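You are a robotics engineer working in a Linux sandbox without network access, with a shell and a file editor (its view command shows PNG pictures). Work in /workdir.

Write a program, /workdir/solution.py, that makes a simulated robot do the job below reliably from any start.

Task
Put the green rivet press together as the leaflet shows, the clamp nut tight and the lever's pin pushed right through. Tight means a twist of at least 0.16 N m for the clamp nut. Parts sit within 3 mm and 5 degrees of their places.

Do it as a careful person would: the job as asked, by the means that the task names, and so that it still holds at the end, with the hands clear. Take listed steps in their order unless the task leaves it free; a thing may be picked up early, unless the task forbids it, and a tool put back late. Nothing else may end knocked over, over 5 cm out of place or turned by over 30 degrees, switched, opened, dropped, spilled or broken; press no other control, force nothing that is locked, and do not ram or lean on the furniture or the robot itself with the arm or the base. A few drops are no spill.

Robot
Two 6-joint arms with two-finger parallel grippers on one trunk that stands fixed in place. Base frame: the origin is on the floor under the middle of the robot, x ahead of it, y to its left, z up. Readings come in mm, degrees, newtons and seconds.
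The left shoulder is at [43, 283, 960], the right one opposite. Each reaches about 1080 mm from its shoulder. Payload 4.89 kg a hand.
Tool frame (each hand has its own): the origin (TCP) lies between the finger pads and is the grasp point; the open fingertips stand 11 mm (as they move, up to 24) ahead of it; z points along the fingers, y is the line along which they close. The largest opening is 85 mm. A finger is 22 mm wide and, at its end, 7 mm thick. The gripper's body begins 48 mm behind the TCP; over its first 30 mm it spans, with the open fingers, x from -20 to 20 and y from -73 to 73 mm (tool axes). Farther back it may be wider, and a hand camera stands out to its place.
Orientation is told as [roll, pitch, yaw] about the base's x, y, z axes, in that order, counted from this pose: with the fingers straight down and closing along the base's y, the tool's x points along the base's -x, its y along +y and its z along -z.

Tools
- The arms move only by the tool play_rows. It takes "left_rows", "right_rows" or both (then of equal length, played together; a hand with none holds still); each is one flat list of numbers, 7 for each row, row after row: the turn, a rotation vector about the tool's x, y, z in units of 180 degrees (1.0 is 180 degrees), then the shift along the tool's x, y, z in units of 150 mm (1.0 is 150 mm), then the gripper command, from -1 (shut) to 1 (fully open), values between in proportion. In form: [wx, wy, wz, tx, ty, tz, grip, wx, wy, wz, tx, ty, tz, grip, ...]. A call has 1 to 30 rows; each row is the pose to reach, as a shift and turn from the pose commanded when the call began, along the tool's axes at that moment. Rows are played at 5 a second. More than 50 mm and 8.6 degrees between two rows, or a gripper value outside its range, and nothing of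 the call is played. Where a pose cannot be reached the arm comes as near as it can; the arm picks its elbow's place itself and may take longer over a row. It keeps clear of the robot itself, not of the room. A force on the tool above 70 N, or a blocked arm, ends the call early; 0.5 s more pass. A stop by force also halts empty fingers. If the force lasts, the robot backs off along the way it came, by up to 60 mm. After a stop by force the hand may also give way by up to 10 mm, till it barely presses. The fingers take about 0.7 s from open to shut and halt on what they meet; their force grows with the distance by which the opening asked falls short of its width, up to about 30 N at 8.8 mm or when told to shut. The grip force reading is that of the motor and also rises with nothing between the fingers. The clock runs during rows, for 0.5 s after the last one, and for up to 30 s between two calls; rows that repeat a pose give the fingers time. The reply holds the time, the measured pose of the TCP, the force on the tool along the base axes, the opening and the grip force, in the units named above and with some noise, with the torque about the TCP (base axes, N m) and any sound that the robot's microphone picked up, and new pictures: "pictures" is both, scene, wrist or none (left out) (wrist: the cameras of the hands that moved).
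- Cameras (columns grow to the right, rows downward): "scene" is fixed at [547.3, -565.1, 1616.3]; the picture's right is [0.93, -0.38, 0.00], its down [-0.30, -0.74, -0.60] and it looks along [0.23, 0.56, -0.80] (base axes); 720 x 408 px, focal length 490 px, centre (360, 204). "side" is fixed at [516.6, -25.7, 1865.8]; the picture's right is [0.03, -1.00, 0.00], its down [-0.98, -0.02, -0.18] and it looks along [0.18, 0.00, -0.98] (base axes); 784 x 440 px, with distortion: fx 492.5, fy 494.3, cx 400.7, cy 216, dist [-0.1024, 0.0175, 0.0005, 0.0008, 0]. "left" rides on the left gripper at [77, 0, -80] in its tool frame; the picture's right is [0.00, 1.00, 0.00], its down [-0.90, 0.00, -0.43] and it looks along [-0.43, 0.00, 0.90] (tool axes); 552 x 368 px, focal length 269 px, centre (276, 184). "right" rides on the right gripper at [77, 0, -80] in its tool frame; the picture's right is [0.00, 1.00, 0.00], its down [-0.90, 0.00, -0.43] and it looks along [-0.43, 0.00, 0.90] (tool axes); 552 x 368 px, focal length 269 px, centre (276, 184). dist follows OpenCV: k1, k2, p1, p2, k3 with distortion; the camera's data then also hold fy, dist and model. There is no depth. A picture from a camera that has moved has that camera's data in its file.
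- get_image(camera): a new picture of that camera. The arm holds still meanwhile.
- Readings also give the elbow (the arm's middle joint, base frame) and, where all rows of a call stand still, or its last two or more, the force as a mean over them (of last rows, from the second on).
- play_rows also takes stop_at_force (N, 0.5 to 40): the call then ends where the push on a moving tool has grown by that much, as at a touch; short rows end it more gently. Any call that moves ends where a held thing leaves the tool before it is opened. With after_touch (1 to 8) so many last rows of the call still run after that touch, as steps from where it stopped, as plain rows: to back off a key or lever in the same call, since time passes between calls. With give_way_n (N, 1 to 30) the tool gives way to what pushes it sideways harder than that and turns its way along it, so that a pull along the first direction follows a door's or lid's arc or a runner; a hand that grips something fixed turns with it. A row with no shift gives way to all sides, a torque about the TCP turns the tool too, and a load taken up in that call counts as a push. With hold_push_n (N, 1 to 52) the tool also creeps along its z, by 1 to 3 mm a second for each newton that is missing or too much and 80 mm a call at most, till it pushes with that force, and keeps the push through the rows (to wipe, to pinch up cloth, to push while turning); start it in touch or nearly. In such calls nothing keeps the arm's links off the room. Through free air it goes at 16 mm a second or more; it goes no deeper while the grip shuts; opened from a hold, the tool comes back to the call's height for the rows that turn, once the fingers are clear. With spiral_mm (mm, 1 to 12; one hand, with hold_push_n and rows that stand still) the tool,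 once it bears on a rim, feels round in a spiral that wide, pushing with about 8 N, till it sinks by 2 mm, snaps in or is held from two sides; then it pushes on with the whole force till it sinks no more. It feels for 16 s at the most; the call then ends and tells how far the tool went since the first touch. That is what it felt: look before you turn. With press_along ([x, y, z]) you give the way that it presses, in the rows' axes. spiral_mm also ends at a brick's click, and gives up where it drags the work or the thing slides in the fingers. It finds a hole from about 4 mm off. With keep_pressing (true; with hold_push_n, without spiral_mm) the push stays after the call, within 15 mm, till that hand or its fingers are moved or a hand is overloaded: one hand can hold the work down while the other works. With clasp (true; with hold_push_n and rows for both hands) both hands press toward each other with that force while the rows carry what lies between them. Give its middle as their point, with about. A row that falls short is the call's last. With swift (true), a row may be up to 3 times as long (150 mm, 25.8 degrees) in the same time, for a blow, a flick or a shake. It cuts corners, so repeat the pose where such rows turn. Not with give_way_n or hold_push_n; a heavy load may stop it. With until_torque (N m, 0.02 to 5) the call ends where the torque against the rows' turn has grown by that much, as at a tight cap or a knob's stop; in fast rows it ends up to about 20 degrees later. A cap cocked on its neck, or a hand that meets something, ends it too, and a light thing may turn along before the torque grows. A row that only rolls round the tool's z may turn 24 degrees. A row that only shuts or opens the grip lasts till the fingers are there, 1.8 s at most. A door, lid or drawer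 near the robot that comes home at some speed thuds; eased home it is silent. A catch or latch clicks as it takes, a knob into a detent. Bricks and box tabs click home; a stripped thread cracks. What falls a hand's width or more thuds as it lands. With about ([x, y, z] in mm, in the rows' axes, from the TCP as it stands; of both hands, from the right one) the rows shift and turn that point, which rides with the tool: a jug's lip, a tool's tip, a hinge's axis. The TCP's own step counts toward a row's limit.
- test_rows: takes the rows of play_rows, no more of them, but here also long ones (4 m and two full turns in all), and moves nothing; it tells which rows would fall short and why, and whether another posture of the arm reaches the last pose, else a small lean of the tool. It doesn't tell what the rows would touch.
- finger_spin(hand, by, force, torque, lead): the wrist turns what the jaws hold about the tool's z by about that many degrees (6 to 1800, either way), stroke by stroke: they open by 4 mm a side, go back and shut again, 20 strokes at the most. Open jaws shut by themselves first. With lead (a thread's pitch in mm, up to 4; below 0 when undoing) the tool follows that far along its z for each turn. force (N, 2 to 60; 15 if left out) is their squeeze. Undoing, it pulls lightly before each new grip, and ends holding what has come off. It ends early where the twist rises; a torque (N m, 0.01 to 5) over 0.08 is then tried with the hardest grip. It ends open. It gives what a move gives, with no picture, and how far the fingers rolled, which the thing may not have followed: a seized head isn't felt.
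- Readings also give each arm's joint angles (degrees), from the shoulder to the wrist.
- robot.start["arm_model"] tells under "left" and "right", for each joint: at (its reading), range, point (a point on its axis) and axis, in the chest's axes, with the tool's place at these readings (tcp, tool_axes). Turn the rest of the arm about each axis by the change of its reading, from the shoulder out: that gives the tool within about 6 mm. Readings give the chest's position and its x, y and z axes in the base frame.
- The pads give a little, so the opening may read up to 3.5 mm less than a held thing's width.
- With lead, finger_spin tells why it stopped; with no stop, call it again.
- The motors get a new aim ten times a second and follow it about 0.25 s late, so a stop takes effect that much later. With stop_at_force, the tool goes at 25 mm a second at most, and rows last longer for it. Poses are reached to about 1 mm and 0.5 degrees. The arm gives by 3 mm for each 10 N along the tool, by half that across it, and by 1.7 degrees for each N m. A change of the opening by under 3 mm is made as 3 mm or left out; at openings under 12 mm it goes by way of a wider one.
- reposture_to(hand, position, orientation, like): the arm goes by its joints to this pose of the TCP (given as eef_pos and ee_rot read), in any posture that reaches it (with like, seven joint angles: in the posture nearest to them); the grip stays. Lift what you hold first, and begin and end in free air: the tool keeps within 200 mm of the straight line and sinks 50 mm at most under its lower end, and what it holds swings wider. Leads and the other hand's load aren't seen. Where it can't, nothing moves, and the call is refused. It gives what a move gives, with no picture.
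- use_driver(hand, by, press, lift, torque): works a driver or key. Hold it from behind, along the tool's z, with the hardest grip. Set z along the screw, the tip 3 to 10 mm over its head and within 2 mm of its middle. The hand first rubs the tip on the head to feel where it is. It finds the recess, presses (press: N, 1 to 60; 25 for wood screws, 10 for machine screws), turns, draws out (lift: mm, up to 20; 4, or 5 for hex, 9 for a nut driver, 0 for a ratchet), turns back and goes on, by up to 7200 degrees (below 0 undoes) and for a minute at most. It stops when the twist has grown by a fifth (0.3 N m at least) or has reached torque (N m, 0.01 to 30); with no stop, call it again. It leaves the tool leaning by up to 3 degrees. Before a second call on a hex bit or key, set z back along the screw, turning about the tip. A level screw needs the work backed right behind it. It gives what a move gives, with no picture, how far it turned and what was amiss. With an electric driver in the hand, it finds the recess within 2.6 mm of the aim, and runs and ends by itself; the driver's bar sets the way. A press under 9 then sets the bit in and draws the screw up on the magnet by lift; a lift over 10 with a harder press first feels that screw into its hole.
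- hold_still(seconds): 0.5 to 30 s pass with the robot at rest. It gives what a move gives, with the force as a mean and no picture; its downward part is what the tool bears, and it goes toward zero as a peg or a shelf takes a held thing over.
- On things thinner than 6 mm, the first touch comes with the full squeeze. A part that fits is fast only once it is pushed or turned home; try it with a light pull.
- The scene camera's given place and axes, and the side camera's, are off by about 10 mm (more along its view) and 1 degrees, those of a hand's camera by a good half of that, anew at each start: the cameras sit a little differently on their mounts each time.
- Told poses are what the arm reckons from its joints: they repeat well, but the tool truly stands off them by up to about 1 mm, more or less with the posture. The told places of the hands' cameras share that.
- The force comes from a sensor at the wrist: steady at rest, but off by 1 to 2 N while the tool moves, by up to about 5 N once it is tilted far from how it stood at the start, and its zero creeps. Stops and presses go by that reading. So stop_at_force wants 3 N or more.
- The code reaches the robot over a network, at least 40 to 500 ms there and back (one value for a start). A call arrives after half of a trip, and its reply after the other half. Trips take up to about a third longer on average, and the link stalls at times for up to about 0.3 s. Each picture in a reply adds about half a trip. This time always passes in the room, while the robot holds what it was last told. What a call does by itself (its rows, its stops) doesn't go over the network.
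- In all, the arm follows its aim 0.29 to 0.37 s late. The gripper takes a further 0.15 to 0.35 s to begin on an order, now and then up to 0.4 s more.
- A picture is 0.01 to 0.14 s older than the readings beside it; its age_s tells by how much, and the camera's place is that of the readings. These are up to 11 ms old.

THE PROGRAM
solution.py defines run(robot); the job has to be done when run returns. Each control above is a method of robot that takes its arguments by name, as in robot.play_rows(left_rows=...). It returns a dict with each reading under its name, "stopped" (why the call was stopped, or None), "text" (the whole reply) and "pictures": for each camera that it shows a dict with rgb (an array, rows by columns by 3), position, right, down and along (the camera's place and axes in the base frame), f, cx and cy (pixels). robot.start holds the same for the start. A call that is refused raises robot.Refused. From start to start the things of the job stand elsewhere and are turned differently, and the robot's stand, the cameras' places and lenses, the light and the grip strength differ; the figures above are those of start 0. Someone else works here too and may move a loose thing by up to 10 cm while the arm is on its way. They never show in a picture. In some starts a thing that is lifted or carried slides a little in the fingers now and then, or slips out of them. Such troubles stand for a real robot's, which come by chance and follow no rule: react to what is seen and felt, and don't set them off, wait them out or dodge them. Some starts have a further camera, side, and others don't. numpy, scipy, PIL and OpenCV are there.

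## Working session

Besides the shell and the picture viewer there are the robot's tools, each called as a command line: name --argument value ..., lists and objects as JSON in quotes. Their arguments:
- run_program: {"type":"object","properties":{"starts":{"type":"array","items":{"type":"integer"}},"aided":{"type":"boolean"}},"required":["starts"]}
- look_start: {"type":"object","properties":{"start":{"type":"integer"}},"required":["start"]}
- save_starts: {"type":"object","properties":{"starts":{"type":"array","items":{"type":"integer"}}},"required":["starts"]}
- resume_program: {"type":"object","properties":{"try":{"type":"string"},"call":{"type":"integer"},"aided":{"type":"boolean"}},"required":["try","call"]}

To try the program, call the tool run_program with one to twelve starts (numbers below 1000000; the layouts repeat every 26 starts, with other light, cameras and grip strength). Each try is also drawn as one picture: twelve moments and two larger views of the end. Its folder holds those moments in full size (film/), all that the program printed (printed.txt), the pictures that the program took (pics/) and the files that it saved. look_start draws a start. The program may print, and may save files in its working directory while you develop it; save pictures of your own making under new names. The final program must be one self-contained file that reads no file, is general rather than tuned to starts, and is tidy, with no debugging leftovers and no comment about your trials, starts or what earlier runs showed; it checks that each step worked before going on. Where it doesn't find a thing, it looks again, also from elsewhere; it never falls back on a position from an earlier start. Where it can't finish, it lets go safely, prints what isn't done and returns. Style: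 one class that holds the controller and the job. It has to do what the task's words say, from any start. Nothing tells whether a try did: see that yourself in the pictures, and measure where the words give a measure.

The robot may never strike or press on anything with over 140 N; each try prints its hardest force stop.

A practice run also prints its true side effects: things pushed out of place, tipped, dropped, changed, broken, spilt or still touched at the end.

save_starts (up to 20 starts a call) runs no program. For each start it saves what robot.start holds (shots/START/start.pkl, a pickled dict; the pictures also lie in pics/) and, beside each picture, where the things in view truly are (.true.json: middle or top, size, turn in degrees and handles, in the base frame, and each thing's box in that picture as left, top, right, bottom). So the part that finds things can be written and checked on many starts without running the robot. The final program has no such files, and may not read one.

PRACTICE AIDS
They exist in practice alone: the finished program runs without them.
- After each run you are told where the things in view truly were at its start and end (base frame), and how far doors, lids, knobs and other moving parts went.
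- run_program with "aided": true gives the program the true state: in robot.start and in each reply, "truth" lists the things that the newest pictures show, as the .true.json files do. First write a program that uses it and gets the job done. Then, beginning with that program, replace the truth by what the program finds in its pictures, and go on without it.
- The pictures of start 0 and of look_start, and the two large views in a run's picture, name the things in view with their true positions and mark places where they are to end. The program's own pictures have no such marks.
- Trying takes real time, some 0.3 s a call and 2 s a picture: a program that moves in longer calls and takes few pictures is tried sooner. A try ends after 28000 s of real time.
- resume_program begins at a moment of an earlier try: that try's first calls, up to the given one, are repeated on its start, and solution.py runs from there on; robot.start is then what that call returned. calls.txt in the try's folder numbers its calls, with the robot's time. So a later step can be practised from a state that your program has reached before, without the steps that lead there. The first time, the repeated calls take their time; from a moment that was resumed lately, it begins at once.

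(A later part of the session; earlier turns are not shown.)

View /workdir/runs/048_start20/film.png

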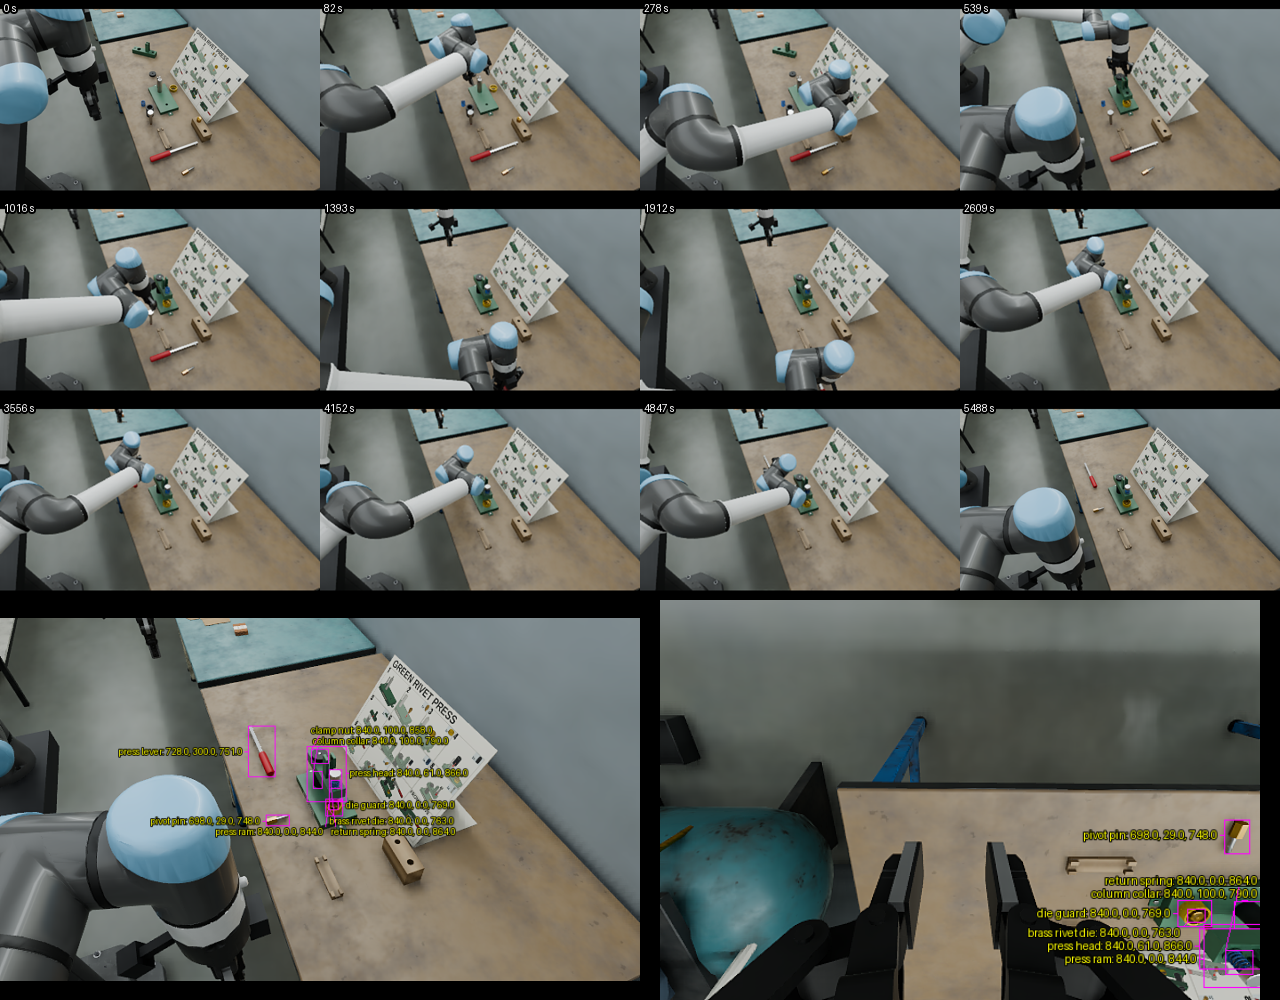

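```bash
cd /workdir && cp solution.py solution_048.py && cat src/5_job.py
```

```text
    # ------------------------------------------------------------ handling

    def anchored_look(self, hand):
        """A picture whose camera is set right by the base in it, as the arm stands a little off its told pose."""
        view, base = self.look(hand), self.where['base']
        fit = self.refine('base', base, [view], (0.6, 0.6, 0.6, 0.01, 0.01, 0.01), reaches=(4, 2.5, 1.5, 1.5))
        view.offset = base[:3, 3] - fit.pose[:3, 3]
        return view

    def watch(self, *hands):
        """Pictures of the press by these hands; they also tell how the head stands in its play on the column."""
        views, base = [self.anchored_look(hand) for hand in hands], self.where['base']
        if 'head' in self.done:
            yaws = spin_of(invert(base) @ self.where['head'])[2], -1.5, 0, 1.5
            fits = [self.refine('head', base @ SEATS['head'].pose @ turn('z', yaw) @ turn('y', 0.4), views,
                                (0.5, 0.6, 0.4, 0.2, 0.4, 1.5), base) for yaw in yaws]
            fit = max(fits, key=lambda fit: fit.support)
            self.where['head'] = fit.pose if fit.support > 0.4 else self.where['head']
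        return views

    def holds(self, hand):
        return hand in self.held and abs(self.gap(hand) - self.held[hand].width + 0.7) < 3

    def aligned(self, pose, goal):
        """A round thing's pose, laid on the goal's axis with the least turn."""
        pose = spin(swing(pose[:3, 2], goal[:3, 2])) @ pose
        return shift(goal[:3, 3] - pose[:3, 3]) @ pose

    def apart(self, name, pose, other):
        """The farthest that any point of a thing moves from one pose to another."""
        return length(apply(pose, SHAPES[name].corners) - apply(other, SHAPES[name].corners)).max()

    def mishap(self, name, text):
        """Counts a failure to take a part, so that the next try goes differently, and gives the error to raise."""
        self.mishaps[name] += 1
        return RuntimeError(text)

    def pick(self, plan):
        """Takes a thing as planned, watching it on the way down; False if the plan no longer suits."""
        hand, name = plan.hand, plan.name
        self.park(self.other(hand), self.where[name], plan.goal)
        self.opening[hand] = plan.opening
        self.travel(hand, shift(0, 0, 55) @ self.where[name] @ plan.reach)
        for above, below in ((55, 22), (22, 0)):
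            before, fit = self.where[name], self.polish(name, [self.look(hand)], [self.where[name]])
            if fit.support < 0.7 and (fit.worth < FAINTEST or fit.colour < 0.12):
                self.lose(name)
                self.move_by(hand, (0, 0, 40), pace=10)
                return False
            self.where[name] = pose = self.aligned(before, fit.pose) if name in ROUND else fit.pose
            if (self.apart(name, before, pose) > 10 or abs((pose @ plan.reach)[2, 1]) > 0.1
                    or self.taking(hand, plan, pose, self.obstacles(without=name))[0] == np.inf):
                return False
            self.settle(hand, shift(0, 0, above) @ pose @ plan.reach)
            self.move(hand, shift(0, 0, below) @ pose @ plan.reach, pace=4, stop_at_force=5)
            if self.tool(hand)[2, 3] - (pose @ plan.reach)[2, 3] > below + 2.5:
                self.lose(name)
                raise self.mishap(name, f'the fingers met something on the way to the {name}')
        self.set_fingers(hand, 0)
        plan.origin = self.where[name] @ plan.reach @ invert(plan.grip)
        plan.trusted, plan.doubtful, plan.outside = plan.grip, False, None
        self.held[hand] = plan
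        self.handled.add(name)
        if not self.holds(hand):
            raise self.mishap(name, f'the fingers missed the {name}')
        self.move_by(hand, (0, 0, 20), pace=4)
        self.move_by(hand, (0, 0, 25), pace=10)
        self.check_hold(hand, [self.look(hand)])
        return True

    def check_hold(self, hand, views):
        """Measures the pose of what a hand holds. The first of the pictures is that hand's own.

        The part is taken to have slid or tilted between the pads only if that fits the pictures clearly better."""
        load = self.held[hand]
        name, alone = load.name, len(views) == 1
        if not self.holds(hand):
            raise RuntimeError(f'the {name} has slipped out')
        if name == 'pin' and load.width == 18 and self.gap(hand) < 17:
            load.width, load.trusted = 16, turn('z', 30) @ load.trusted
        tool = shift(views[0].offset) @ views[0].tools[hand]
        pose, give = tool @ invert(load.trusted), 1 if name == 'lever' else 0.15
        fit = self.refine(name, pose, views, (1, 0.5, 0.7, 0.15, give, give), tool)
        if fit.support < 0.75 or (name == 'lever' and not alone):
            pads, plane = apply(tool, (0, 0, fingertip(load.width) - 6)), tool[:3, [0, 2]].T
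            tilted = [about(pads, spin(tool[:3, 1] * angle)) @ pose for angle in (0, -3, 3, -7, 7, -14, 14, -24, 24)]
            tilted += [self.scan(name, views, guess, plane)[0] for guess in tilted]
            for guesses, tilt in ((self.scan(name, views, pose, plane), give), (tilted, 3)):
                rival = self.fits(name, views, guesses, (3, 0.5, 3, 0.15, tilt, give), tool)[0]
                vague = alone or (SHAPES[name].ribbed and guesses is tilted)
                fit = rival if rival.support > fit.support + (0.27 if vague else 0.12) else fit
        if name == 'lever' and not alone and load.outside is None:
            slid = self.scan(name, views[1:], fit.pose, fit.pose[:3, [0, 2]].T * [[0.5], [0.2]])[0]
            fit = self.refine(name, slid, views, (0.5, 0.5, 0.5, 0.15, 0.5, 0.5), tool, reaches=(2.5, 1.5, 1.5))
        if fit.support < 0.33 and not (alone and load.outside is None):
            raise RuntimeError(f'the {name} does not sit right in the hand')
        load.grip, self.where[name] = invert(fit.pose) @ tool, fit.pose
        load.doubtful = alone and (load.doubtful or fit.support < 0.33 or self.apart(name, pose, fit.pose) > 2.5)
        load.trusted = load.trusted if alone else load.grip
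        return fit.pose

    def let_go(self, hand):
        self.set_fingers(hand, max(self.held.pop(hand).width, self.gap(hand)) + 9)

    def lower(self, hand, depth):
        """Lowers a load till it bears on something, lets go and lifts the hand."""
        self.move_by(hand, (0, 0, -depth), pace=2, stop_at_force=4)
        self.let_go(hand)
        self.move_by(hand, (0, 0, 50), pace=10)

    def set_down(self, hand, goal):
        """Sets what a hand holds on the bench."""
        load = self.held[hand]
        self.park(self.other(hand), goal)
        self.travel(hand, shift(0, 0, 55) @ goal @ load.trusted)
        self.move_by(hand, (0, 0, -45), pace=5, stop_at_force=5)
        self.lower(hand, 16)
        self.where[load.name] = goal

    def roll_upright(self):
        """Rolls the lever under the shut fingertips till its bar stands on edge, as the jaws need it."""
        pose, cloud, up = self.where['lever'], self.obstacles(without='lever'), np.array([0, 0, 40])
        aside, ways = np.cross([0, 0, HANDLE], pose[:3, 0]) * np.arctan2(pose[2, 1], pose[2, 2]), []
        for hand, along, flip in product(self.free_hands(), (140, 168, 196), (0, 180)):
            top = apply(pose, (along, 0, 0)) + (0, 0, HANDLE + fingertip(0))
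            start, end = (shift(top + share * aside) @ attitude(bearing(aside) + flip) for share in (-0.5, 1.5))
            ways.append((max(self.bother(hand, tool, up, (0, 0), cloud) for tool in (start, end)), hand, start))
        bother, hand, start = min(ways, key=lambda way: way[0])
        if bother == np.inf:
            raise RuntimeError('the lever lies on its side where no hand can roll it')
        self.park(self.other(hand))
        self.opening[hand] = 0
        self.travel(hand, shift(up) @ start)
        if not self.move(hand, shift(0, 0, -5) @ start, pace=2, stop_at_force=3):
            self.move_by(hand, 2 * aside, pace=2, hold_push_n=5)
        self.move_by(hand, up, pace=8)
        self.lose('lever')

    def bring_near(self, name, hands):
        """A plan by which one of the hands takes a part to its place; if need be the part is shifted first."""
        for _ in range(6):
            for part in PLAINEST_FIRST:
                if part not in self.where:
                    self.locate(part, self.look_at(self.last_seen[part]))
            if name == 'lever' and abs(self.where[name][2, 1]) > 0.26:
                self.roll_upright()
                continue
            plan = self.plan(name, self.where[name], hands)
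            if plan:
                return plan
            plan = self.relay(name, hands) or self.make_room(name)
            if not plan:
                self.lose(name)
                raise RuntimeError(f'no hand can take the {name} from where it lies')
            if self.pick(plan):
                self.set_down(plan.hand, plan.goal)
        raise self.mishap(name, f'the {name} does not come within reach')

    def fetch(self, name, hands=HANDS):
        """Gets a part into one of the hands, gripped as its place needs it, and tells into which."""
        for _ in range(6):
            for hand, load in list(self.held.items()):
                if not load.final:
                    self.set_down(hand, load.goal)
                elif load.name == name:
                    return hand
            self.pick(self.bring_near(name, hands))
        raise self.mishap(name, f'the {name} could not be taken')

    def present(self, hand):
        """Carries a part to just before its place; higher, if it is in doubt how it sits in the hand."""
        load = self.held[hand]
        (goals, way_out), cloud = self.places(load.name), self.obstacles(without=load.name)
        bother, goal = self.best_goal(hand, load.trusted, load.width, goals, way_out, cloud, {})
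        if bother == np.inf:
            raise RuntimeError(f'the {load.name} sits too badly in the hand')
        doubt = load.doubtful * min(30, self.apart(load.name, invert(load.grip), invert(load.trusted)))
        self.travel(hand, shift(way_out + (0, 0, doubt)) @ goal @ load.trusted)

    def correct(self, hand, pose):
        """Moves a part seen at a pose to just before its place and tells how far off it was."""
        load = self.held[hand]
        goals, way_out = self.places(load.name)
        goal = shift(way_out) @ (self.aligned(pose, goals[0]) if load.name in ROUND else goals[0])
        load.home = apply(goal @ invert(pose), self.tool(hand)[:3, 3]) - way_out
        self.move(hand, goal @ invert(pose) @ self.aim[hand], pace=3, twirl=2)
        return self.apart(load.name, pose, goal)

    def line_up(self, hand, *helpers):
        """Sets a part right before its place; False if that takes a second camera."""
        for _ in range(4):
            pose = self.check_hold(hand, self.watch(hand, *helpers))
            if self.held[hand].doubtful or self.correct(hand, pose) < 1.2:
                break
        return not self.held[hand].doubtful

    def way_home(self, hand):
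        """The way that a lined-up part has still to go."""
        return self.held[hand].home - self.tool(hand)[:3, 3]

    def insert(self, hand, *helpers, forces=(5, 5), beyond=3, short=6):
        """Moves a lined-up part into its place and sees that it has got there, or falls only so far short.

        Where it meets a rim it backs off and tries a little aside. Once the pin is in the fork, it is the lever
        that is moved aside instead. A shallow seat is told only by feeling it lower than its rim."""
        load, lined_up = self.held[hand], dict(self.aim)
        place, inward, force = SEATS[load.name], -unit(self.places(load.name)[1]), forces[0]
        searches = {side: list(place.search @ self.where[place.parent][:3, :3].T) for side in HANDS}
        load.outside, rim = self.aim[hand], place.depth if place.depth > short else -np.inf
        while True:
            self.move_by(hand, inward * (self.way_home(hand) @ inward + beyond), pace=1.5, stop_at_force=force)
            left = self.way_home(hand) @ inward
            if left < min(short, rim - 1.8) or not self.holds(hand):
                break
            rim = max(rim, left) if left < short else rim
            mover = self.other(hand) if load.name == 'pin' and left < place.depth - 5 else hand
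            if not searches[mover]:
                raise RuntimeError(f'the {load.name} does not go in')
            self.move_by(hand, -inward * (6 if load.name == 'pin' else 4), pace=3)
            self.aim[hand] = self.tool(hand)
            advance = (self.aim[mover] - lined_up[mover])[:3, 3] @ inward * inward
            self.move(mover, shift(advance + searches[mover].pop(0)) @ lined_up[mover], pace=1.5, stop_at_force=8)
            force = min(force + 2, forces[1])
        pose = self.check_hold(hand, self.watch(hand, *helpers))
        if length((pose - self.places(load.name)[0][0])[:3, 3]) > 1.25 * short:
            raise RuntimeError(f'the {load.name} has shifted in the fingers')

    def sits(self, name, views, goal, least=0):
        """Tells whether a part is seen in its place. If it is seen close by, its pose is noted as well."""
        fit = self.fits(name, views, [goal], (1, 1, 1.5, 1, 1, 1.5))[0]
        if fit.worth < max(least, FAINTEST):
            return False
        self.where[name] = fit.pose
        return length(apply(fit.pose, SHAPES[name].middle) - apply(goal, SHAPES[name].middle)) < 2.5

    def inspect(self, name):
        """Tells whether pictures from several sides show a part in its place rather than fallen near it."""
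        goal = self.places(name)[0][0]
        views = [view for veer in (-50, 20, 90) for view in self.look_at(apply(goal, SHAPES[name].middle), veer, 15)]
        rival = self.find(name, views, fallen=True)
        elsewhere = self.apart(name, rival.pose, self.aligned(rival.pose, goal)) > 3
        return self.sits(name, views, goal, 0.75 * rival.worth * elsewhere)

    # ------------------------------------------------------------ the steps

    def fit(self, name):
        """Takes a part, sets it in its place and sees that it sits there."""
        middle = apply(self.places(name)[0][0], SHAPES[name].middle)
        if name not in self.where and length((self.last_seen[name] - middle)[:2]) < 50 and self.inspect(name):
            return
        if name == 'ram' and name in self.handled and not self.inspect('spring'):
            self.done.remove('spring')
            self.lose('spring')
            self.empty_hands()
            raise RuntimeError('the spring is out of its place')
        hand = self.fetch(name)
        helper = self.other(hand)
        self.park(helper)
        self.present(hand)
        if name != 'spring' and self.line_up(hand):
            self.insert(hand)
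        else:
            self.look_across(helper, name)
            self.line_up(hand, helper)
            self.insert(hand, helper)
            self.park(helper)
        self.let_go(hand)
        self.move_by(hand, (0, 0, 35), pace=8)
        seated = self.sits(name, self.watch(hand), self.places(name)[0][0])
        if (name == 'spring' or not seated) and not self.inspect(name):
            self.lose(name)
            raise RuntimeError(f'the {name} does not sit in its place')

    def twist(self, hand):
        """The torque with which something resists the hand's clockwise turn."""
        return self.reply[hand + '_wrist_torque'][2]

    def tighten(self):
        """Runs the nut down in quarter turns that keep the fingers clear of the fork, then nips it up."""
        base = self.where['base']
        options = [(hand, bearing(base[:3, 0]) + flip) for hand in HANDS for flip in (0, 180)]

        def on_nut(yaw, height):
            return shift(apply(base, (0, 0, height + 5))) @ attitude(yaw) @ shift(0, 0, -fingertip(41))

        def strain(hand, yaw):
            postures = [self.posture(hand, on_nut(yaw + angle, 130)) for angle in (-50, 0, 50)]
            return postures[1].stretch + 1000 * (abs(postures[1].roll) > 118)

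        hand, yaw = min(options, key=lambda option: strain(*option))
        height = apply(invert(base), self.where['nut'][:3, 3])[2]
        self.park(self.other(hand))
        self.opening[hand] = 52
        self.travel(hand, on_nut(yaw + 45, height + 30))
        base = shift(-self.anchored_look(hand).offset) @ base
        for _ in range(45):
            self.move(hand, on_nut(yaw + 45, height), pace=5, twirl=8.4)
            self.set_fingers(hand, 0)
            if abs(self.gap(hand) - 41) > 2.5:
                self.set_fingers(hand, 50)
                raise RuntimeError('the fingers missed the nut')
            height = max(90, height - PITCH / 4)
            self.where['nut'] = self.where['base'] @ shift(0, 0, height)
            free = self.move(hand, on_nut(yaw - 45, height), twirl=3.5 if height < 93 else 8.4, until_torque=0.095)
            self.set_fingers(hand, 50)
            if not free and self.nip_up(hand, yaw):
                self.move_by(hand, (0, 0, 35), pace=8)
                if not self.sits('nut', self.watch(hand), self.where['base'] @ shift(0, 0, 90)):
                    raise RuntimeError('the nut is tight but not down on the head')
                return
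        raise RuntimeError('the nut does not get tight')

    def nip_up(self, hand, yaw):
        """Turns the nut on by single degrees till it is tight, with a margin for the sensor's noise."""
        left = wrap(bearing(-self.aim[hand][:3, 0]) - yaw) + 45
        if left < 45:
            self.move(hand, self.aim[hand] @ turn('z', -30 * ((90 - left) // 30)))
        slack = []
        for _ in range(6):
            self.follow(hand, [self.aim[hand]])
            slack.append(self.twist(hand))
        self.set_fingers(hand, 0)
        twists = [0, 0]
        while len(twists) < 45 and np.median(twists[-3:]) < TIGHT:
            self.follow(hand, [self.aim[hand] @ turn('z', 1)] * 2)
            twists.append(self.twist(hand) - np.mean(slack))
        self.set_fingers(hand, 50)
        return np.median(twists[-3:]) >= TIGHT

    def drive_home(self, hand):
        """Lets go of the pin, pushes on its head with the shut fingertips and tells whether it is right through."""
        goals, way_out = self.places('pin')
        outward, end = unit(way_out), apply(goals[0], (0, 0, -25.8)) - (0, 0, 3)

        def way():
            return end - apply(self.tool(hand), (-11, 0, fingertip(0)))

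        self.let_go(hand)
        self.move_by(hand, 45 * outward, pace=8)
        self.set_fingers(hand, 0)
        self.move_by(hand, way() + 16 * outward, pace=4, stop_at_force=10)
        for force in (20, 30, 40):
            free = self.move_by(hand, (way() @ outward - 12) * outward, pace=2, stop_at_force=force)
            home = not free and way() @ outward > -2
            self.move_by(hand, (way() @ outward + 16) * outward, pace=2)
            if home:
                break
        self.opening[hand] = 30
        self.move_by(hand, (0, 0, 25), pace=8)
        return home

    def straighten(self, holder, watcher):
        """Leads the head by the lever to the middle of its play, and lowers the lever onto the ram."""
        base = self.where['base']
        for _ in range(4):
            lever = invert(base) @ self.check_hold(holder, self.watch(holder, watcher))
            pivot, yaw = lever[:3, 3], bearing(lever[:3, 0])
            if abs(pivot[1] + BACKLASH) < 0.5 and abs(yaw) < 0.4:
                break
            change = shift(0, -pivot[1] - BACKLASH, 0) @ about(pivot, turn('z', -yaw))
            self.move(holder, base @ change @ invert(base) @ self.aim[holder], pace=1, stop_at_force=12)
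        change = about(pivot, turn('y', LEVER_DROOP - 0.7 + np.degrees(lever[2, 0])))
        self.move(holder, base @ change @ invert(base) @ self.aim[holder], pace=2, stop_at_force=6)

    def is_pinned(self, holder):
        """Tells by a light pull whether the pin holds the lever."""
        hung = self.aim[holder]
        loose = self.move_by(holder, 8 * unit(self.places('lever')[1]), pace=1, stop_at_force=7)
        self.move(holder, hung, pace=2, stop_at_force=8)
        return not loose

    def hang_lever(self):
        """One hand holds the lever in the fork while the other pushes the pin through."""
        handle = apply(self.places('lever')[0][0], (200, 0, 0))
        holder, pusher = sorted(HANDS, key=lambda hand: length(handle - self.shoulder[hand]) - length(
            self.where['base'][:3, 3] - self.shoulder[hand]))
        if not self.held:
            self.bring_near('lever', [holder])
        self.fetch('pin', [pusher])
        self.fetch('lever', [holder])
        self.park(pusher)
        self.present(holder)
        self.look_across(pusher, 'lever')
        self.line_up(holder, pusher)
        self.insert(holder, forces=(3, 3), beyond=0)
        across = unit(self.places('pin')[1])
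        self.move_by(holder, np.cross(across, np.cross(self.way_home(holder), across)), pace=2, stop_at_force=8)
        self.present(pusher)
        self.line_up(pusher, holder)
        if not self.holds(holder):
            raise RuntimeError('the lever has slipped out')
        self.insert(pusher, forces=(10, 14), beyond=2, short=11)
        self.move_by(pusher, 3 * across, pace=2)
        if not self.is_pinned(holder):
            raise RuntimeError('the pin has missed the hole in the lever')
        self.done.add('lever')
        if self.drive_home(pusher):
            self.done.add('pin')
        elif not self.is_pinned(holder):
            self.done.remove('lever')
            self.lose('pin')
            raise RuntimeError('the pin has come out')
        with suppress(*self.troubles):
            self.straighten(holder, pusher)
        self.let_go(holder)
        self.move_by(holder, (0, 0, 40), pace=8)
        resting = self.where['base'] @ shift(63, 0, 142) @ turn('y', LEVER_DROOP)
        if self.sits('lever', self.watch(holder, pusher), resting):
            self.done.add('straightening')

    # ------------------------------------------------------------ the whole job

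    def recover(self):
        """After a step has gone wrong: draws back what was on its way in, notes what has slipped, lifts the hands."""
        self.aim = {hand: self.tool(hand) for hand in HANDS}
        for hand, load in sorted(self.held.items(), key=lambda item: item[1].name != 'pin'):
            if not self.holds(hand):
                self.lose(load.name)
                self.let_go(hand)
            elif load.outside is not None:
                self.move(hand, load.outside, pace=4, stop_at_force=30 if load.name == 'pin' else 12)
                load.outside, load.doubtful = None, True
        for hand in HANDS:
            self.move(hand, self.within_reach(hand, shift(0, 0, 40) @ self.aim[hand]), pace=8, stop_at_force=15)

    def empty_hands(self):
        """Puts what the hands hold back where it lay or, failing that, on whatever is beneath."""
        for hand, load in list(self.held.items()):
            with suppress(*self.troubles):
                self.set_down(hand, load.origin)
            if hand in self.held:
                self.aim[hand] = self.tool(hand)
                self.lower(hand, self.holds(hand) * (self.aim[hand][2, 3] - self.bench.high))
                self.lose(load.name)

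    def attempt(self, title, step):
        """Tries a step once. After every third failure the next try begins with empty hands."""
        try:
            step()
            self.done.add(title)
        except self.troubles as trouble:
            print(f'{title}: {trouble}')
            self.failures[title] += 1
            with suppress(*self.troubles):
                self.recover()
                if self.failures[title] % 3 == 0:
                    self.empty_hands()

    def run(self):
        def fitting(*names):
            return {name: partial(self.fit, name) for name in names}

        steps = {'finding the base': self.find_base, 'finding the parts': self.find_parts,
                 **fitting('die', 'guard', 'collar', 'head', 'nut'), 'tightening': self.tighten,
                 **fitting('spring', 'ram'), 'lever': self.hang_lever}
        while set(steps) - self.done and max(self.failures.values(), default=0) < 15:
            title = next(title for title in steps if title not in self.done)
            self.attempt(title, steps[title])
        for hand in HANDS:
            with suppress(*self.troubles):
                self.park(hand)
        undone = [title for title in (*steps, 'pin', 'straightening') if title not in self.done]
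        print('Not done: ' + ', '.join(undone) if undone else 'The press is put together.')


def run(robot):
    RivetPress(robot).run()
```

```bash
cd /workdir && sed -n 420,460p solution.py; cat src/2_motion.py src/3_planning.py
```

```text
    'head': [grip((28, 0, 19), 42, 1), grip((63, 0, 78), 25.5, 1, cost=3), spare((63, 0, 78), 22, 0)],
    'nut': [grip((0, 0, 11), 41, leeway=60, facing=(0, 0, 0)), spare((0, 0, 6), 41)],
    'spring': [grip((0, 0, 22), 22), spare((0, 0, 15), 30, 2)],
    'ram': [grip((0, 0, 88), 28, leeway=60), *(spare((0, 0, z), 14, cost=5 - z / 22) for z in (66, 42, 18))],
    'lever': [grip((108, 0, 1), 10, 1, lean=20, leeway=11, facing=(-1, 0, 0)),
              grip((90, 0, 1), 10, 1, cost=1, lean=25, leeway=6, facing=(-1, 0, 0)),
              spare((75, 0, 1), 10, 1), spare((55, 0, 1), 10, 1), spare((142, 0, 0), 23.4, cost=5)],
    'pin': [grip((0, 0, -14), 18, lean=15), spare((0, 0, 15), 8), spare((0, 0, 3), 58, 2)],
}
RESTS = {name: [rest()] for name in SEATS}
RESTS.update(die=[rest(height=36)], lever=[rest(pitch=-1.1), rest(pitch=3.2, height=0.3)], pin=[rest(90)])
STOPS = {name: [rest(), rest(90)] for name in SEATS}
STOPS.update(head=[rest(), rest(90), rest(90, 180)], ram=[rest(84.75), rest()], lever=[rest(pitch=-1.1)],
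             pin=[rest(90)])
FALLS = {
    'die': [rest(), rest(90), rest(180)],
    'guard': [rest(90), rest(180)],
    'collar': [rest(90)],
    'head': [rest(90), rest(-90)],
    'nut': [rest(90), rest(180)],
    'spring': [rest(90), rest(78, height=110), rest(height=111)],
    'ram': [rest(84.75), rest(180)],
    'lever': [rest(90, -2.7)],
    'pin': [rest()],
}
ROUND = ('die', 'guard', 'collar', 'nut', 'spring', 'ram', 'pin')
PLAINEST_FIRST = ('head', 'lever', 'collar', 'guard', 'spring', 'nut', 'die', 'ram', 'pin')
REVERSIBLE = ('collar', 'spring')
HANDS = ('left', 'right')
WIDE = 85
LONGEST_STRETCH = 812
STEEPEST = -0.57
PICTURE_WORTH = 30
EDGE_WORTH = 14
FAINTEST = 0.07
PITCH = 1.25
TIGHT = 0.23
LEVER_DROOP = 2.2
BACKLASH = 0.35




class RivetPress:
    """The controller and the job. A step that goes wrong raises RuntimeError and is then tried afresh."""

    def __init__(self, robot):
        start = robot.start
        self.robot, self.reply = robot, start
        self.troubles = RuntimeError, ValueError, robot.Refused
        self.shoulder = {hand: np.add(start['chest position'], start['arm_model'][hand]['point'][0])
                         for hand in HANDS}
        self.aim = {hand: self.tool(hand) for hand in HANDS}
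        self.opening = dict.fromkeys(HANDS, WIDE)
        self.held = {}
        self.mount = {hand: invert(self.tool(hand)) @ camera_pose(start['pictures'][hand]) for hand in HANDS}
        self.mount_error = {hand: np.eye(4) for hand in HANDS}
        self.bench_colour = {}
        self.bench = None
        self.views = []
        self.where = {}
        self.last_seen = {}
        self.handled = set()
        self.mishaps = Counter()
        self.failures = Counter()
        self.done = set()

    # ------------------------------------------------------------ moving

    def tool(self, hand):
        roll, pitch, yaw = self.reply[hand + '_ee_rot']
        return shift(self.reply[hand + '_eef_pos']) @ turn('z', yaw) @ turn('y', pitch) @ turn('x', roll) @ attitude(0)

    def gap(self, hand):
        return self.reply[hand + '_finger_gap']

    def posture(self, hand, pose):
        """How far the arm is stretched and its wrist rolled at a pose, and where its wrist joints then are."""
        wrist = apply(pose, (0, 0, -242))
        arm, side = wrist - self.shoulder[hand], np.sign(self.shoulder[hand][1])
        heading = bearing(arm) + side * np.degrees(np.arcsin(134.3 / length(arm[:2])))
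        ahead, aside = turn('z', heading)[:3, :2].T
        link = unit(np.cross(pose[:3, 2], aside))
        bend = arm - 100 * link
        roll = bearing([-pose[:3, 0] @ link, pose[:3, 1] @ link])
        return SimpleNamespace(stretch=np.hypot(bend @ ahead, bend[2]), roll=roll, yaw=heading - roll,
                               joints=wrist + [0 * link, -100 * link, 127 * side * aside - 100 * link])

    def within_reach(self, hand, pose):
        """The pose, drawn toward the shoulder as far as the arm's length demands."""
        inward = unit((self.shoulder[hand] - pose[:3, 3]) * [1, 1, 0])
        return shift(1.1 * inward * max(0, self.posture(hand, pose).stretch - LONGEST_STRETCH)) @ pose

    def route(self, hand, start, end, pace=35, twirl=7):
        """Poses from one to another in even steps; the wrist turns the way that its joint allows."""
        ends = []
        for pose in (start, end):
            tilt, near = swing([0, 0, -1], pose[:3, 2]), self.posture(hand, pose).yaw
            yaw = bearing(-(spin(-tilt) @ pose)[:3, 0])
            ends.append(np.array([*pose[:3, 3], *tilt, near + wrap(yaw - near)]))
        change = ends[1] - ends[0]
        count = int(max(length(change[:3]) / pace, (length(change[3:6]) + abs(change[6])) / twirl)) + 1
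        return [shift(at[:3]) @ spin(at[3:6]) @ attitude(at[6]) for at in np.linspace(*ends, count + 1)[1:]]

    def follow(self, hand, poses, **options):
        """Plays poses as rows and tells whether they ran to their end."""
        while poses:
            steps = [invert(self.aim[hand]) @ pose for pose in poses[:30]]
            steps = list(takewhile(lambda step: length(spin_of(step)) < 160, steps))
            rows = [float(value) for step in steps
                    for value in (*spin_of(step) / 180, *step[:3, 3] / 150, 2 * self.opening[hand] / WIDE - 1)]
            self.reply = self.robot.play_rows(**{hand + '_rows': rows}, **options)
            strayed = self.reply['stopped'] or 'hold_push_n' in options
            self.aim[hand] = self.tool(hand) if strayed else poses[len(steps) - 1]
            if hand in self.held:
                self.where[self.held[hand].name] = self.tool(hand) @ invert(self.held[hand].grip)
            if self.reply['stopped']:
                return False
            poses = poses[len(steps):]
        return True

    def move(self, hand, goal, pace=35, twirl=7, **options):
        return self.follow(hand, self.route(hand, self.aim[hand], goal, pace, twirl) + [goal], **options)

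    def move_by(self, hand, offset, **options):
        return self.move(hand, shift(offset) @ self.aim[hand], **options)

    def set_fingers(self, hand, opening):
        self.opening[hand] = min(opening, WIDE)
        self.follow(hand, [self.aim[hand]] * 3)

    def settle(self, hand, goal):
        """Moves a short way through free air and makes up for any sag or drift."""
        for _ in range(3):
            self.move(hand, goal, pace=15)
            miss = invert(goal) @ self.tool(hand)
            if length(miss[:3, 3]) < 0.8 and length(spin_of(miss)) < 0.5:
                return
            self.aim[hand] = self.tool(hand)
        if length(miss[:3, 3]) > 3:
            raise RuntimeError(f'the {hand} hand does not get to where it should')

    def travel(self, hand, goal):
        """Goes to a pose over all that is in the way, no higher than needed."""
        start, cloud, ways = self.aim[hand], self.obstacles(hand), []
        gap = round(self.held[hand].width if hand in self.held else self.opening[hand])

        def room(poses):
            return min(self.clearance(hand, pose, gap, cloud, self.held.get(hand)) for pose in poses)

        for height in max(start[2, 3], goal[2, 3]) + np.arange(0, 260, 20):
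            corners = [start] + [shift(0, 0, height - end[2, 3]) @ end for end in (start, goal)] + [goal]
            up, across, down = ([self.within_reach(hand, pose) for pose in self.route(hand, *leg, pace=25)]
                                for leg in zip(corners, corners[1:]))
            ways.append((min(room(across), 15 * room(up[2:] + down), 18), up + across + down))
            if ways[-1][0] >= 18:
                break
        margin, poses = max(ways, key=lambda way: way[0])
        if margin < 1:
            raise RuntimeError(f'there is no free way for the {hand} hand')
        if not self.follow(hand, poses):
            raise RuntimeError(f'the {hand} hand was stopped on its way')
        self.settle(hand, goal)

    def park(self, hand, *work):
        """Takes a hand out of the way of the other and of its work; a loaded one stays over the bench."""
        spot, side = self.shoulder[hand] + [460, 0, 100], np.sign(self.shoulder[hand][1])
        if hand in self.held:
            busy = max(side * pose[1, 3] for pose in (self.aim[self.other(hand)], *work))
            spot = self.bench.outline[:, 0].min() + 140, side * np.clip(busy + 300, 355, 560), self.bench.high + 200
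        if length(self.aim[hand][:3, 3] - spot) > 10:
            self.travel(hand, shift(spot) @ attitude(0))

    def other(self, hand):
        return HANDS[1 - HANDS.index(hand)]

    def free_hands(self):
        return [hand for hand in HANDS if hand not in self.held]

    # ------------------------------------------------------------ planning

    def obstacles(self, hand=None, without=None):
        """Points on all that a hand has to keep clear of, each with an extra margin."""
        skipped = (without, hand in self.held and self.held[hand].name)
        clouds = [(apply(pose, SHAPES[name].cloud), 12 if name == 'leaflet' else 0)
                  for name, pose in self.where.items() if name not in skipped]
        if hand:
            clouds.append((apply(self.aim[self.other(hand)], hand_cloud(round(self.gap(self.other(hand))))), 6))
        return np.vstack([np.pad(points, ((0, 0), (0, 1)), constant_values=margin) for points, margin in clouds])

    def clearance(self, hand, pose, gap, cloud, load=None):
        """How near the hand, its wrist and its load come to the bench or to a point of the cloud; 40 at most."""
        bodies = [(hand_solids(gap), hand_corners(gap), pose)]
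        if load:
            bodies.append((SHAPES[load.name].solids, SHAPES[load.name].corners, pose @ invert(load.grip)))
        room = [40]
        for solids, corners, frame in bodies:
            points = apply(invert(frame), cloud[:, :3])
            near = np.maximum(corners.min(0) - points, points - corners.max(0)).max(1) < 40 + cloud[:, 3]
            room.append((distance(solids, points[near]) - cloud[near, 3]).min(initial=40))
            room.append(3 * (apply(frame, corners)[:, 2].min() - self.bench.high) - 2 if self.bench else 40)
        joints = self.posture(hand, pose).joints
        high = cloud[cloud[:, 2] > joints[:, 2].min() - 110]
        room.append((length(high[:, None, :3] - joints) - high[:, 3:]).min(initial=200) - 66)
        return min(room)

    def bother(self, hand, pose, way_out, gaps, cloud):
        """What speaks against gripping or letting go at a pose that is reached along a way; inf if it can't be."""
        postures = [self.posture(hand, shift(share * way_out) @ pose) for share in (0, 1)]
        stretch, roll = max(p.stretch for p in postures), max(abs(p.roll) for p in postures)
        if stretch > LONGEST_STRETCH - 6 or roll > 165:
            return np.inf
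        room = self.clearance(hand, pose, gaps[0], cloud)
        for share in np.linspace(0, 1, 2 + int(length(way_out) / 25)):
            if room > 1.2:
                room = min(room, self.clearance(hand, shift(share * way_out) @ pose, gaps[1], cloud))
        if room <= 1.2:
            return np.inf
        return 6 / room + max(0, stretch - 770) / 20 + (roll / 160) ** 2 / 2 + 6 * abs(pose[2, 1])

    def grasps(self, name, pose):
        """The ways to take a thing at a pose, the most natural first; after a mishap, in a looser order."""
        found, axis, readings = [], pose[:3, 0 if name == 'lever' else 2], [pose]
        whims = np.random.default_rng(self.mishaps[name])
        if name in REVERSIBLE and abs(axis[2]) < 0.9:
            readings.append(pose @ about(SHAPES[name].middle, turn('x', 180)))
        for spot, held in product(GRIPS[name], readings):
            centre, standing = apply(held, spot.point), spot.across is None and abs(axis[2]) > 0.9
            if spot.across is None:
                yaws = range(0, 360, 15) if standing else bearing(axis) + np.array([0, 180])
            else:
                across = held[:3, spot.across]
                held = about(centre, spin(swing(across, across * [1, 1, 0]))) @ held
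                yaws = bearing(across) + np.array([90, -90]) if abs(across[2]) < 0.3 else []
            for yaw, lean, bite in product(yaws, (10, 15, 0, 20, 30, 40, 45, -10, -20, -30, -45), (7, 5.5, 4, 2.5)):
                ahead = bite if standing and abs(lean) < 40 else bite - 8 * abs(np.sin(np.radians(lean)))
                tool = shift(centre) @ attitude(yaw, lean) @ shift(0, 0, ahead - fingertip(spot.width))
                averted = turn('z', yaw)[:3, 0] @ held[:3, :3] @ spot.facing < -0.5
                found.append(SimpleNamespace(
                    name=name, width=spot.width, grip=invert(held) @ tool, reach=invert(pose) @ tool,
                    cost=spot.cost + abs(lean - spot.lean) / 20 + (7 - bite) ** 2 / 10
                    + 3 * whims.random() * min(self.mishaps[name], 2),
                    fitting=abs(lean - spot.lean) < spot.leeway and not averted))
        return sorted(found, key=lambda grasp: grasp.cost)

    def taking(self, hand, grasp, pose, cloud):
        """The bother of taking a thing by a grasp, and how far to open the fingers for it."""
        own = apply(invert(grasp.reach), SHAPES[grasp.name].cloud)
        width = round(grasp.width)
        options = [(np.inf, WIDE)]
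        if distance(hand_solids(width)[4:], own).min() > 1.5 and distance(hand_solids(width)[:2], own).min() > -1:
            options = [(self.bother(hand, pose @ grasp.reach, np.array([0, 0, 55]), (width, width + play), cloud)
                        + 8 / play, width + play) for play in (18, 9)]
        return min(options)

    def best_goal(self, hand, hold, width, goals, way_out, cloud, known):
        """Of the poses at which a thing may be set, the one that suits the hand's hold best, after its bother."""
        options, width, tools = [(np.inf, None)], round(width), goals @ hold
        downward = tools[:, 2, 2] < STEEPEST
        for goal, tool in zip(goals[downward], tools[downward]):
            key = (hand, width, *tool[:3].round(1).ravel())
            if key not in known:
                known[key] = self.bother(hand, tool, way_out, (width, width + 9), cloud)
            options.append((known[key], goal))
        return min(options, key=lambda option: option[0])

    def plan(self, name, pose, hands, stops=None, takings=None):
        """The best hand and grasp to take a part from a pose to its place or else to one of the stops, or None."""
        goals, way_out = self.places(name) if stops is None else (stops, np.array([0, 0, 55]))
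        cloud, known, best = self.obstacles(without=name), {}, SimpleNamespace(cost=1000)
        takings = {} if takings is None else takings
        for (number, grasp), hand in product(enumerate(self.grasps(name, pose)), hands):
            if (grasp.cost + 1 > best.cost or (stops is None and not grasp.fitting)
                    or (goals @ grasp.grip)[:, 2, 2].min() > STEEPEST):
                continue
            if (number, hand) not in takings:
                takings[number, hand] = self.taking(hand, grasp, pose, cloud)
            taking, opening = takings[number, hand]
            if grasp.cost + taking + 0.2 < best.cost:
                setting, goal = self.best_goal(hand, grasp.grip, grasp.width, goals, way_out, cloud, known)
                if grasp.cost + taking + setting < best.cost:
                    best = SimpleNamespace(**{**vars(grasp), 'cost': grasp.cost + taking + setting},
                                           hand=hand, goal=goal, opening=opening, final=stops is None)
        return best if best.cost < 1000 else None

    def places(self, name):
        """The poses in which a part sits right, and the way out from there to where it is lined up."""
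        place, parent = SEATS[name], self.where[SEATS[name].parent]
        poses = [parent @ place.pose @ turn('z', angle) for angle in range(0, 360, 15 if name in ROUND else 360)]
        return np.array(poses), -parent[:3, :3] @ place.way * (place.depth + 7)

    def free_spots(self, name, near):
        """Points on the bench with room all round for a thing and a hand, the nearest to a point first."""
        spots = np.mgrid[400:1200:30, -600:600:30, 1:2].reshape(3, -1).T
        spots = spots[distance([self.bench], spots * [1, 1, 0] + [0, 0, 300]) < -45 - SHAPES[name].span / 2, :2]
        room = cKDTree(self.obstacles(without=name)[:, :2]).query(spots)[0] - SHAPES[name].span
        order = np.argsort(length(spots - near[:2]) + 8 * np.maximum(0, 50 - room))
        chosen = []
        for spot in spots[order][room[order] > 15]:
            if all(length(spot - other) > 70 for other in chosen):
                chosen.append(spot)
        return chosen[:6]

    def on_bench(self, name, resting, spot, yaw):
        pose = turn('z', yaw) @ resting @ shift(-SHAPES[name].middle)
        return shift(*spot, self.bench.high - apply(pose, SHAPES[name].corners)[:, 2].min()) @ pose

    def relay(self, name, hands):
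        """A plan to shift a part on the bench, best to where one of the hands gets it to its place; or None."""
        goal, takings, makeshift = self.places(name)[0][0], {}, None
        spots = self.free_spots(name, goal[:3, 3] * [0.8, 0.5, 0])
        for (resting, _), spot in product(STOPS[name], spots):
            upright = name in ROUND and resting[2, 2] > 0.9
            heading = bearing(goal[:3, 0]) if name not in ROUND else 90
            for yaw in [0] if upright else heading + np.array([0, 45, -45, 90, -90, 180]):
                stop = self.on_bench(name, resting, spot, yaw)
                stops = np.array([stop @ turn('z', angle) for angle in range(0, 360, 30 if name in ROUND else 360)])
                first = self.plan(name, self.where[name], self.free_hands(), stops, takings)
                if first and self.plan(name, first.goal, hands):
                    return first
                makeshift = makeshift or first
        return makeshift

    def make_room(self, name):
        """A plan to take away the loose part that lies nearest to this one, or None."""
        tree = cKDTree(apply(self.where[name], SHAPES[name].cloud))
        loose = (set(SEATS) & set(self.where)) - self.done - {name} - {load.name for load in self.held.values()}
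        _, nearest = min([(60, '')] + [(tree.query(apply(self.where[other], SHAPES[other].cloud))[0].min(), other)
                                       for other in loose])
        return self.relay(nearest, HANDS) if nearest else None
```

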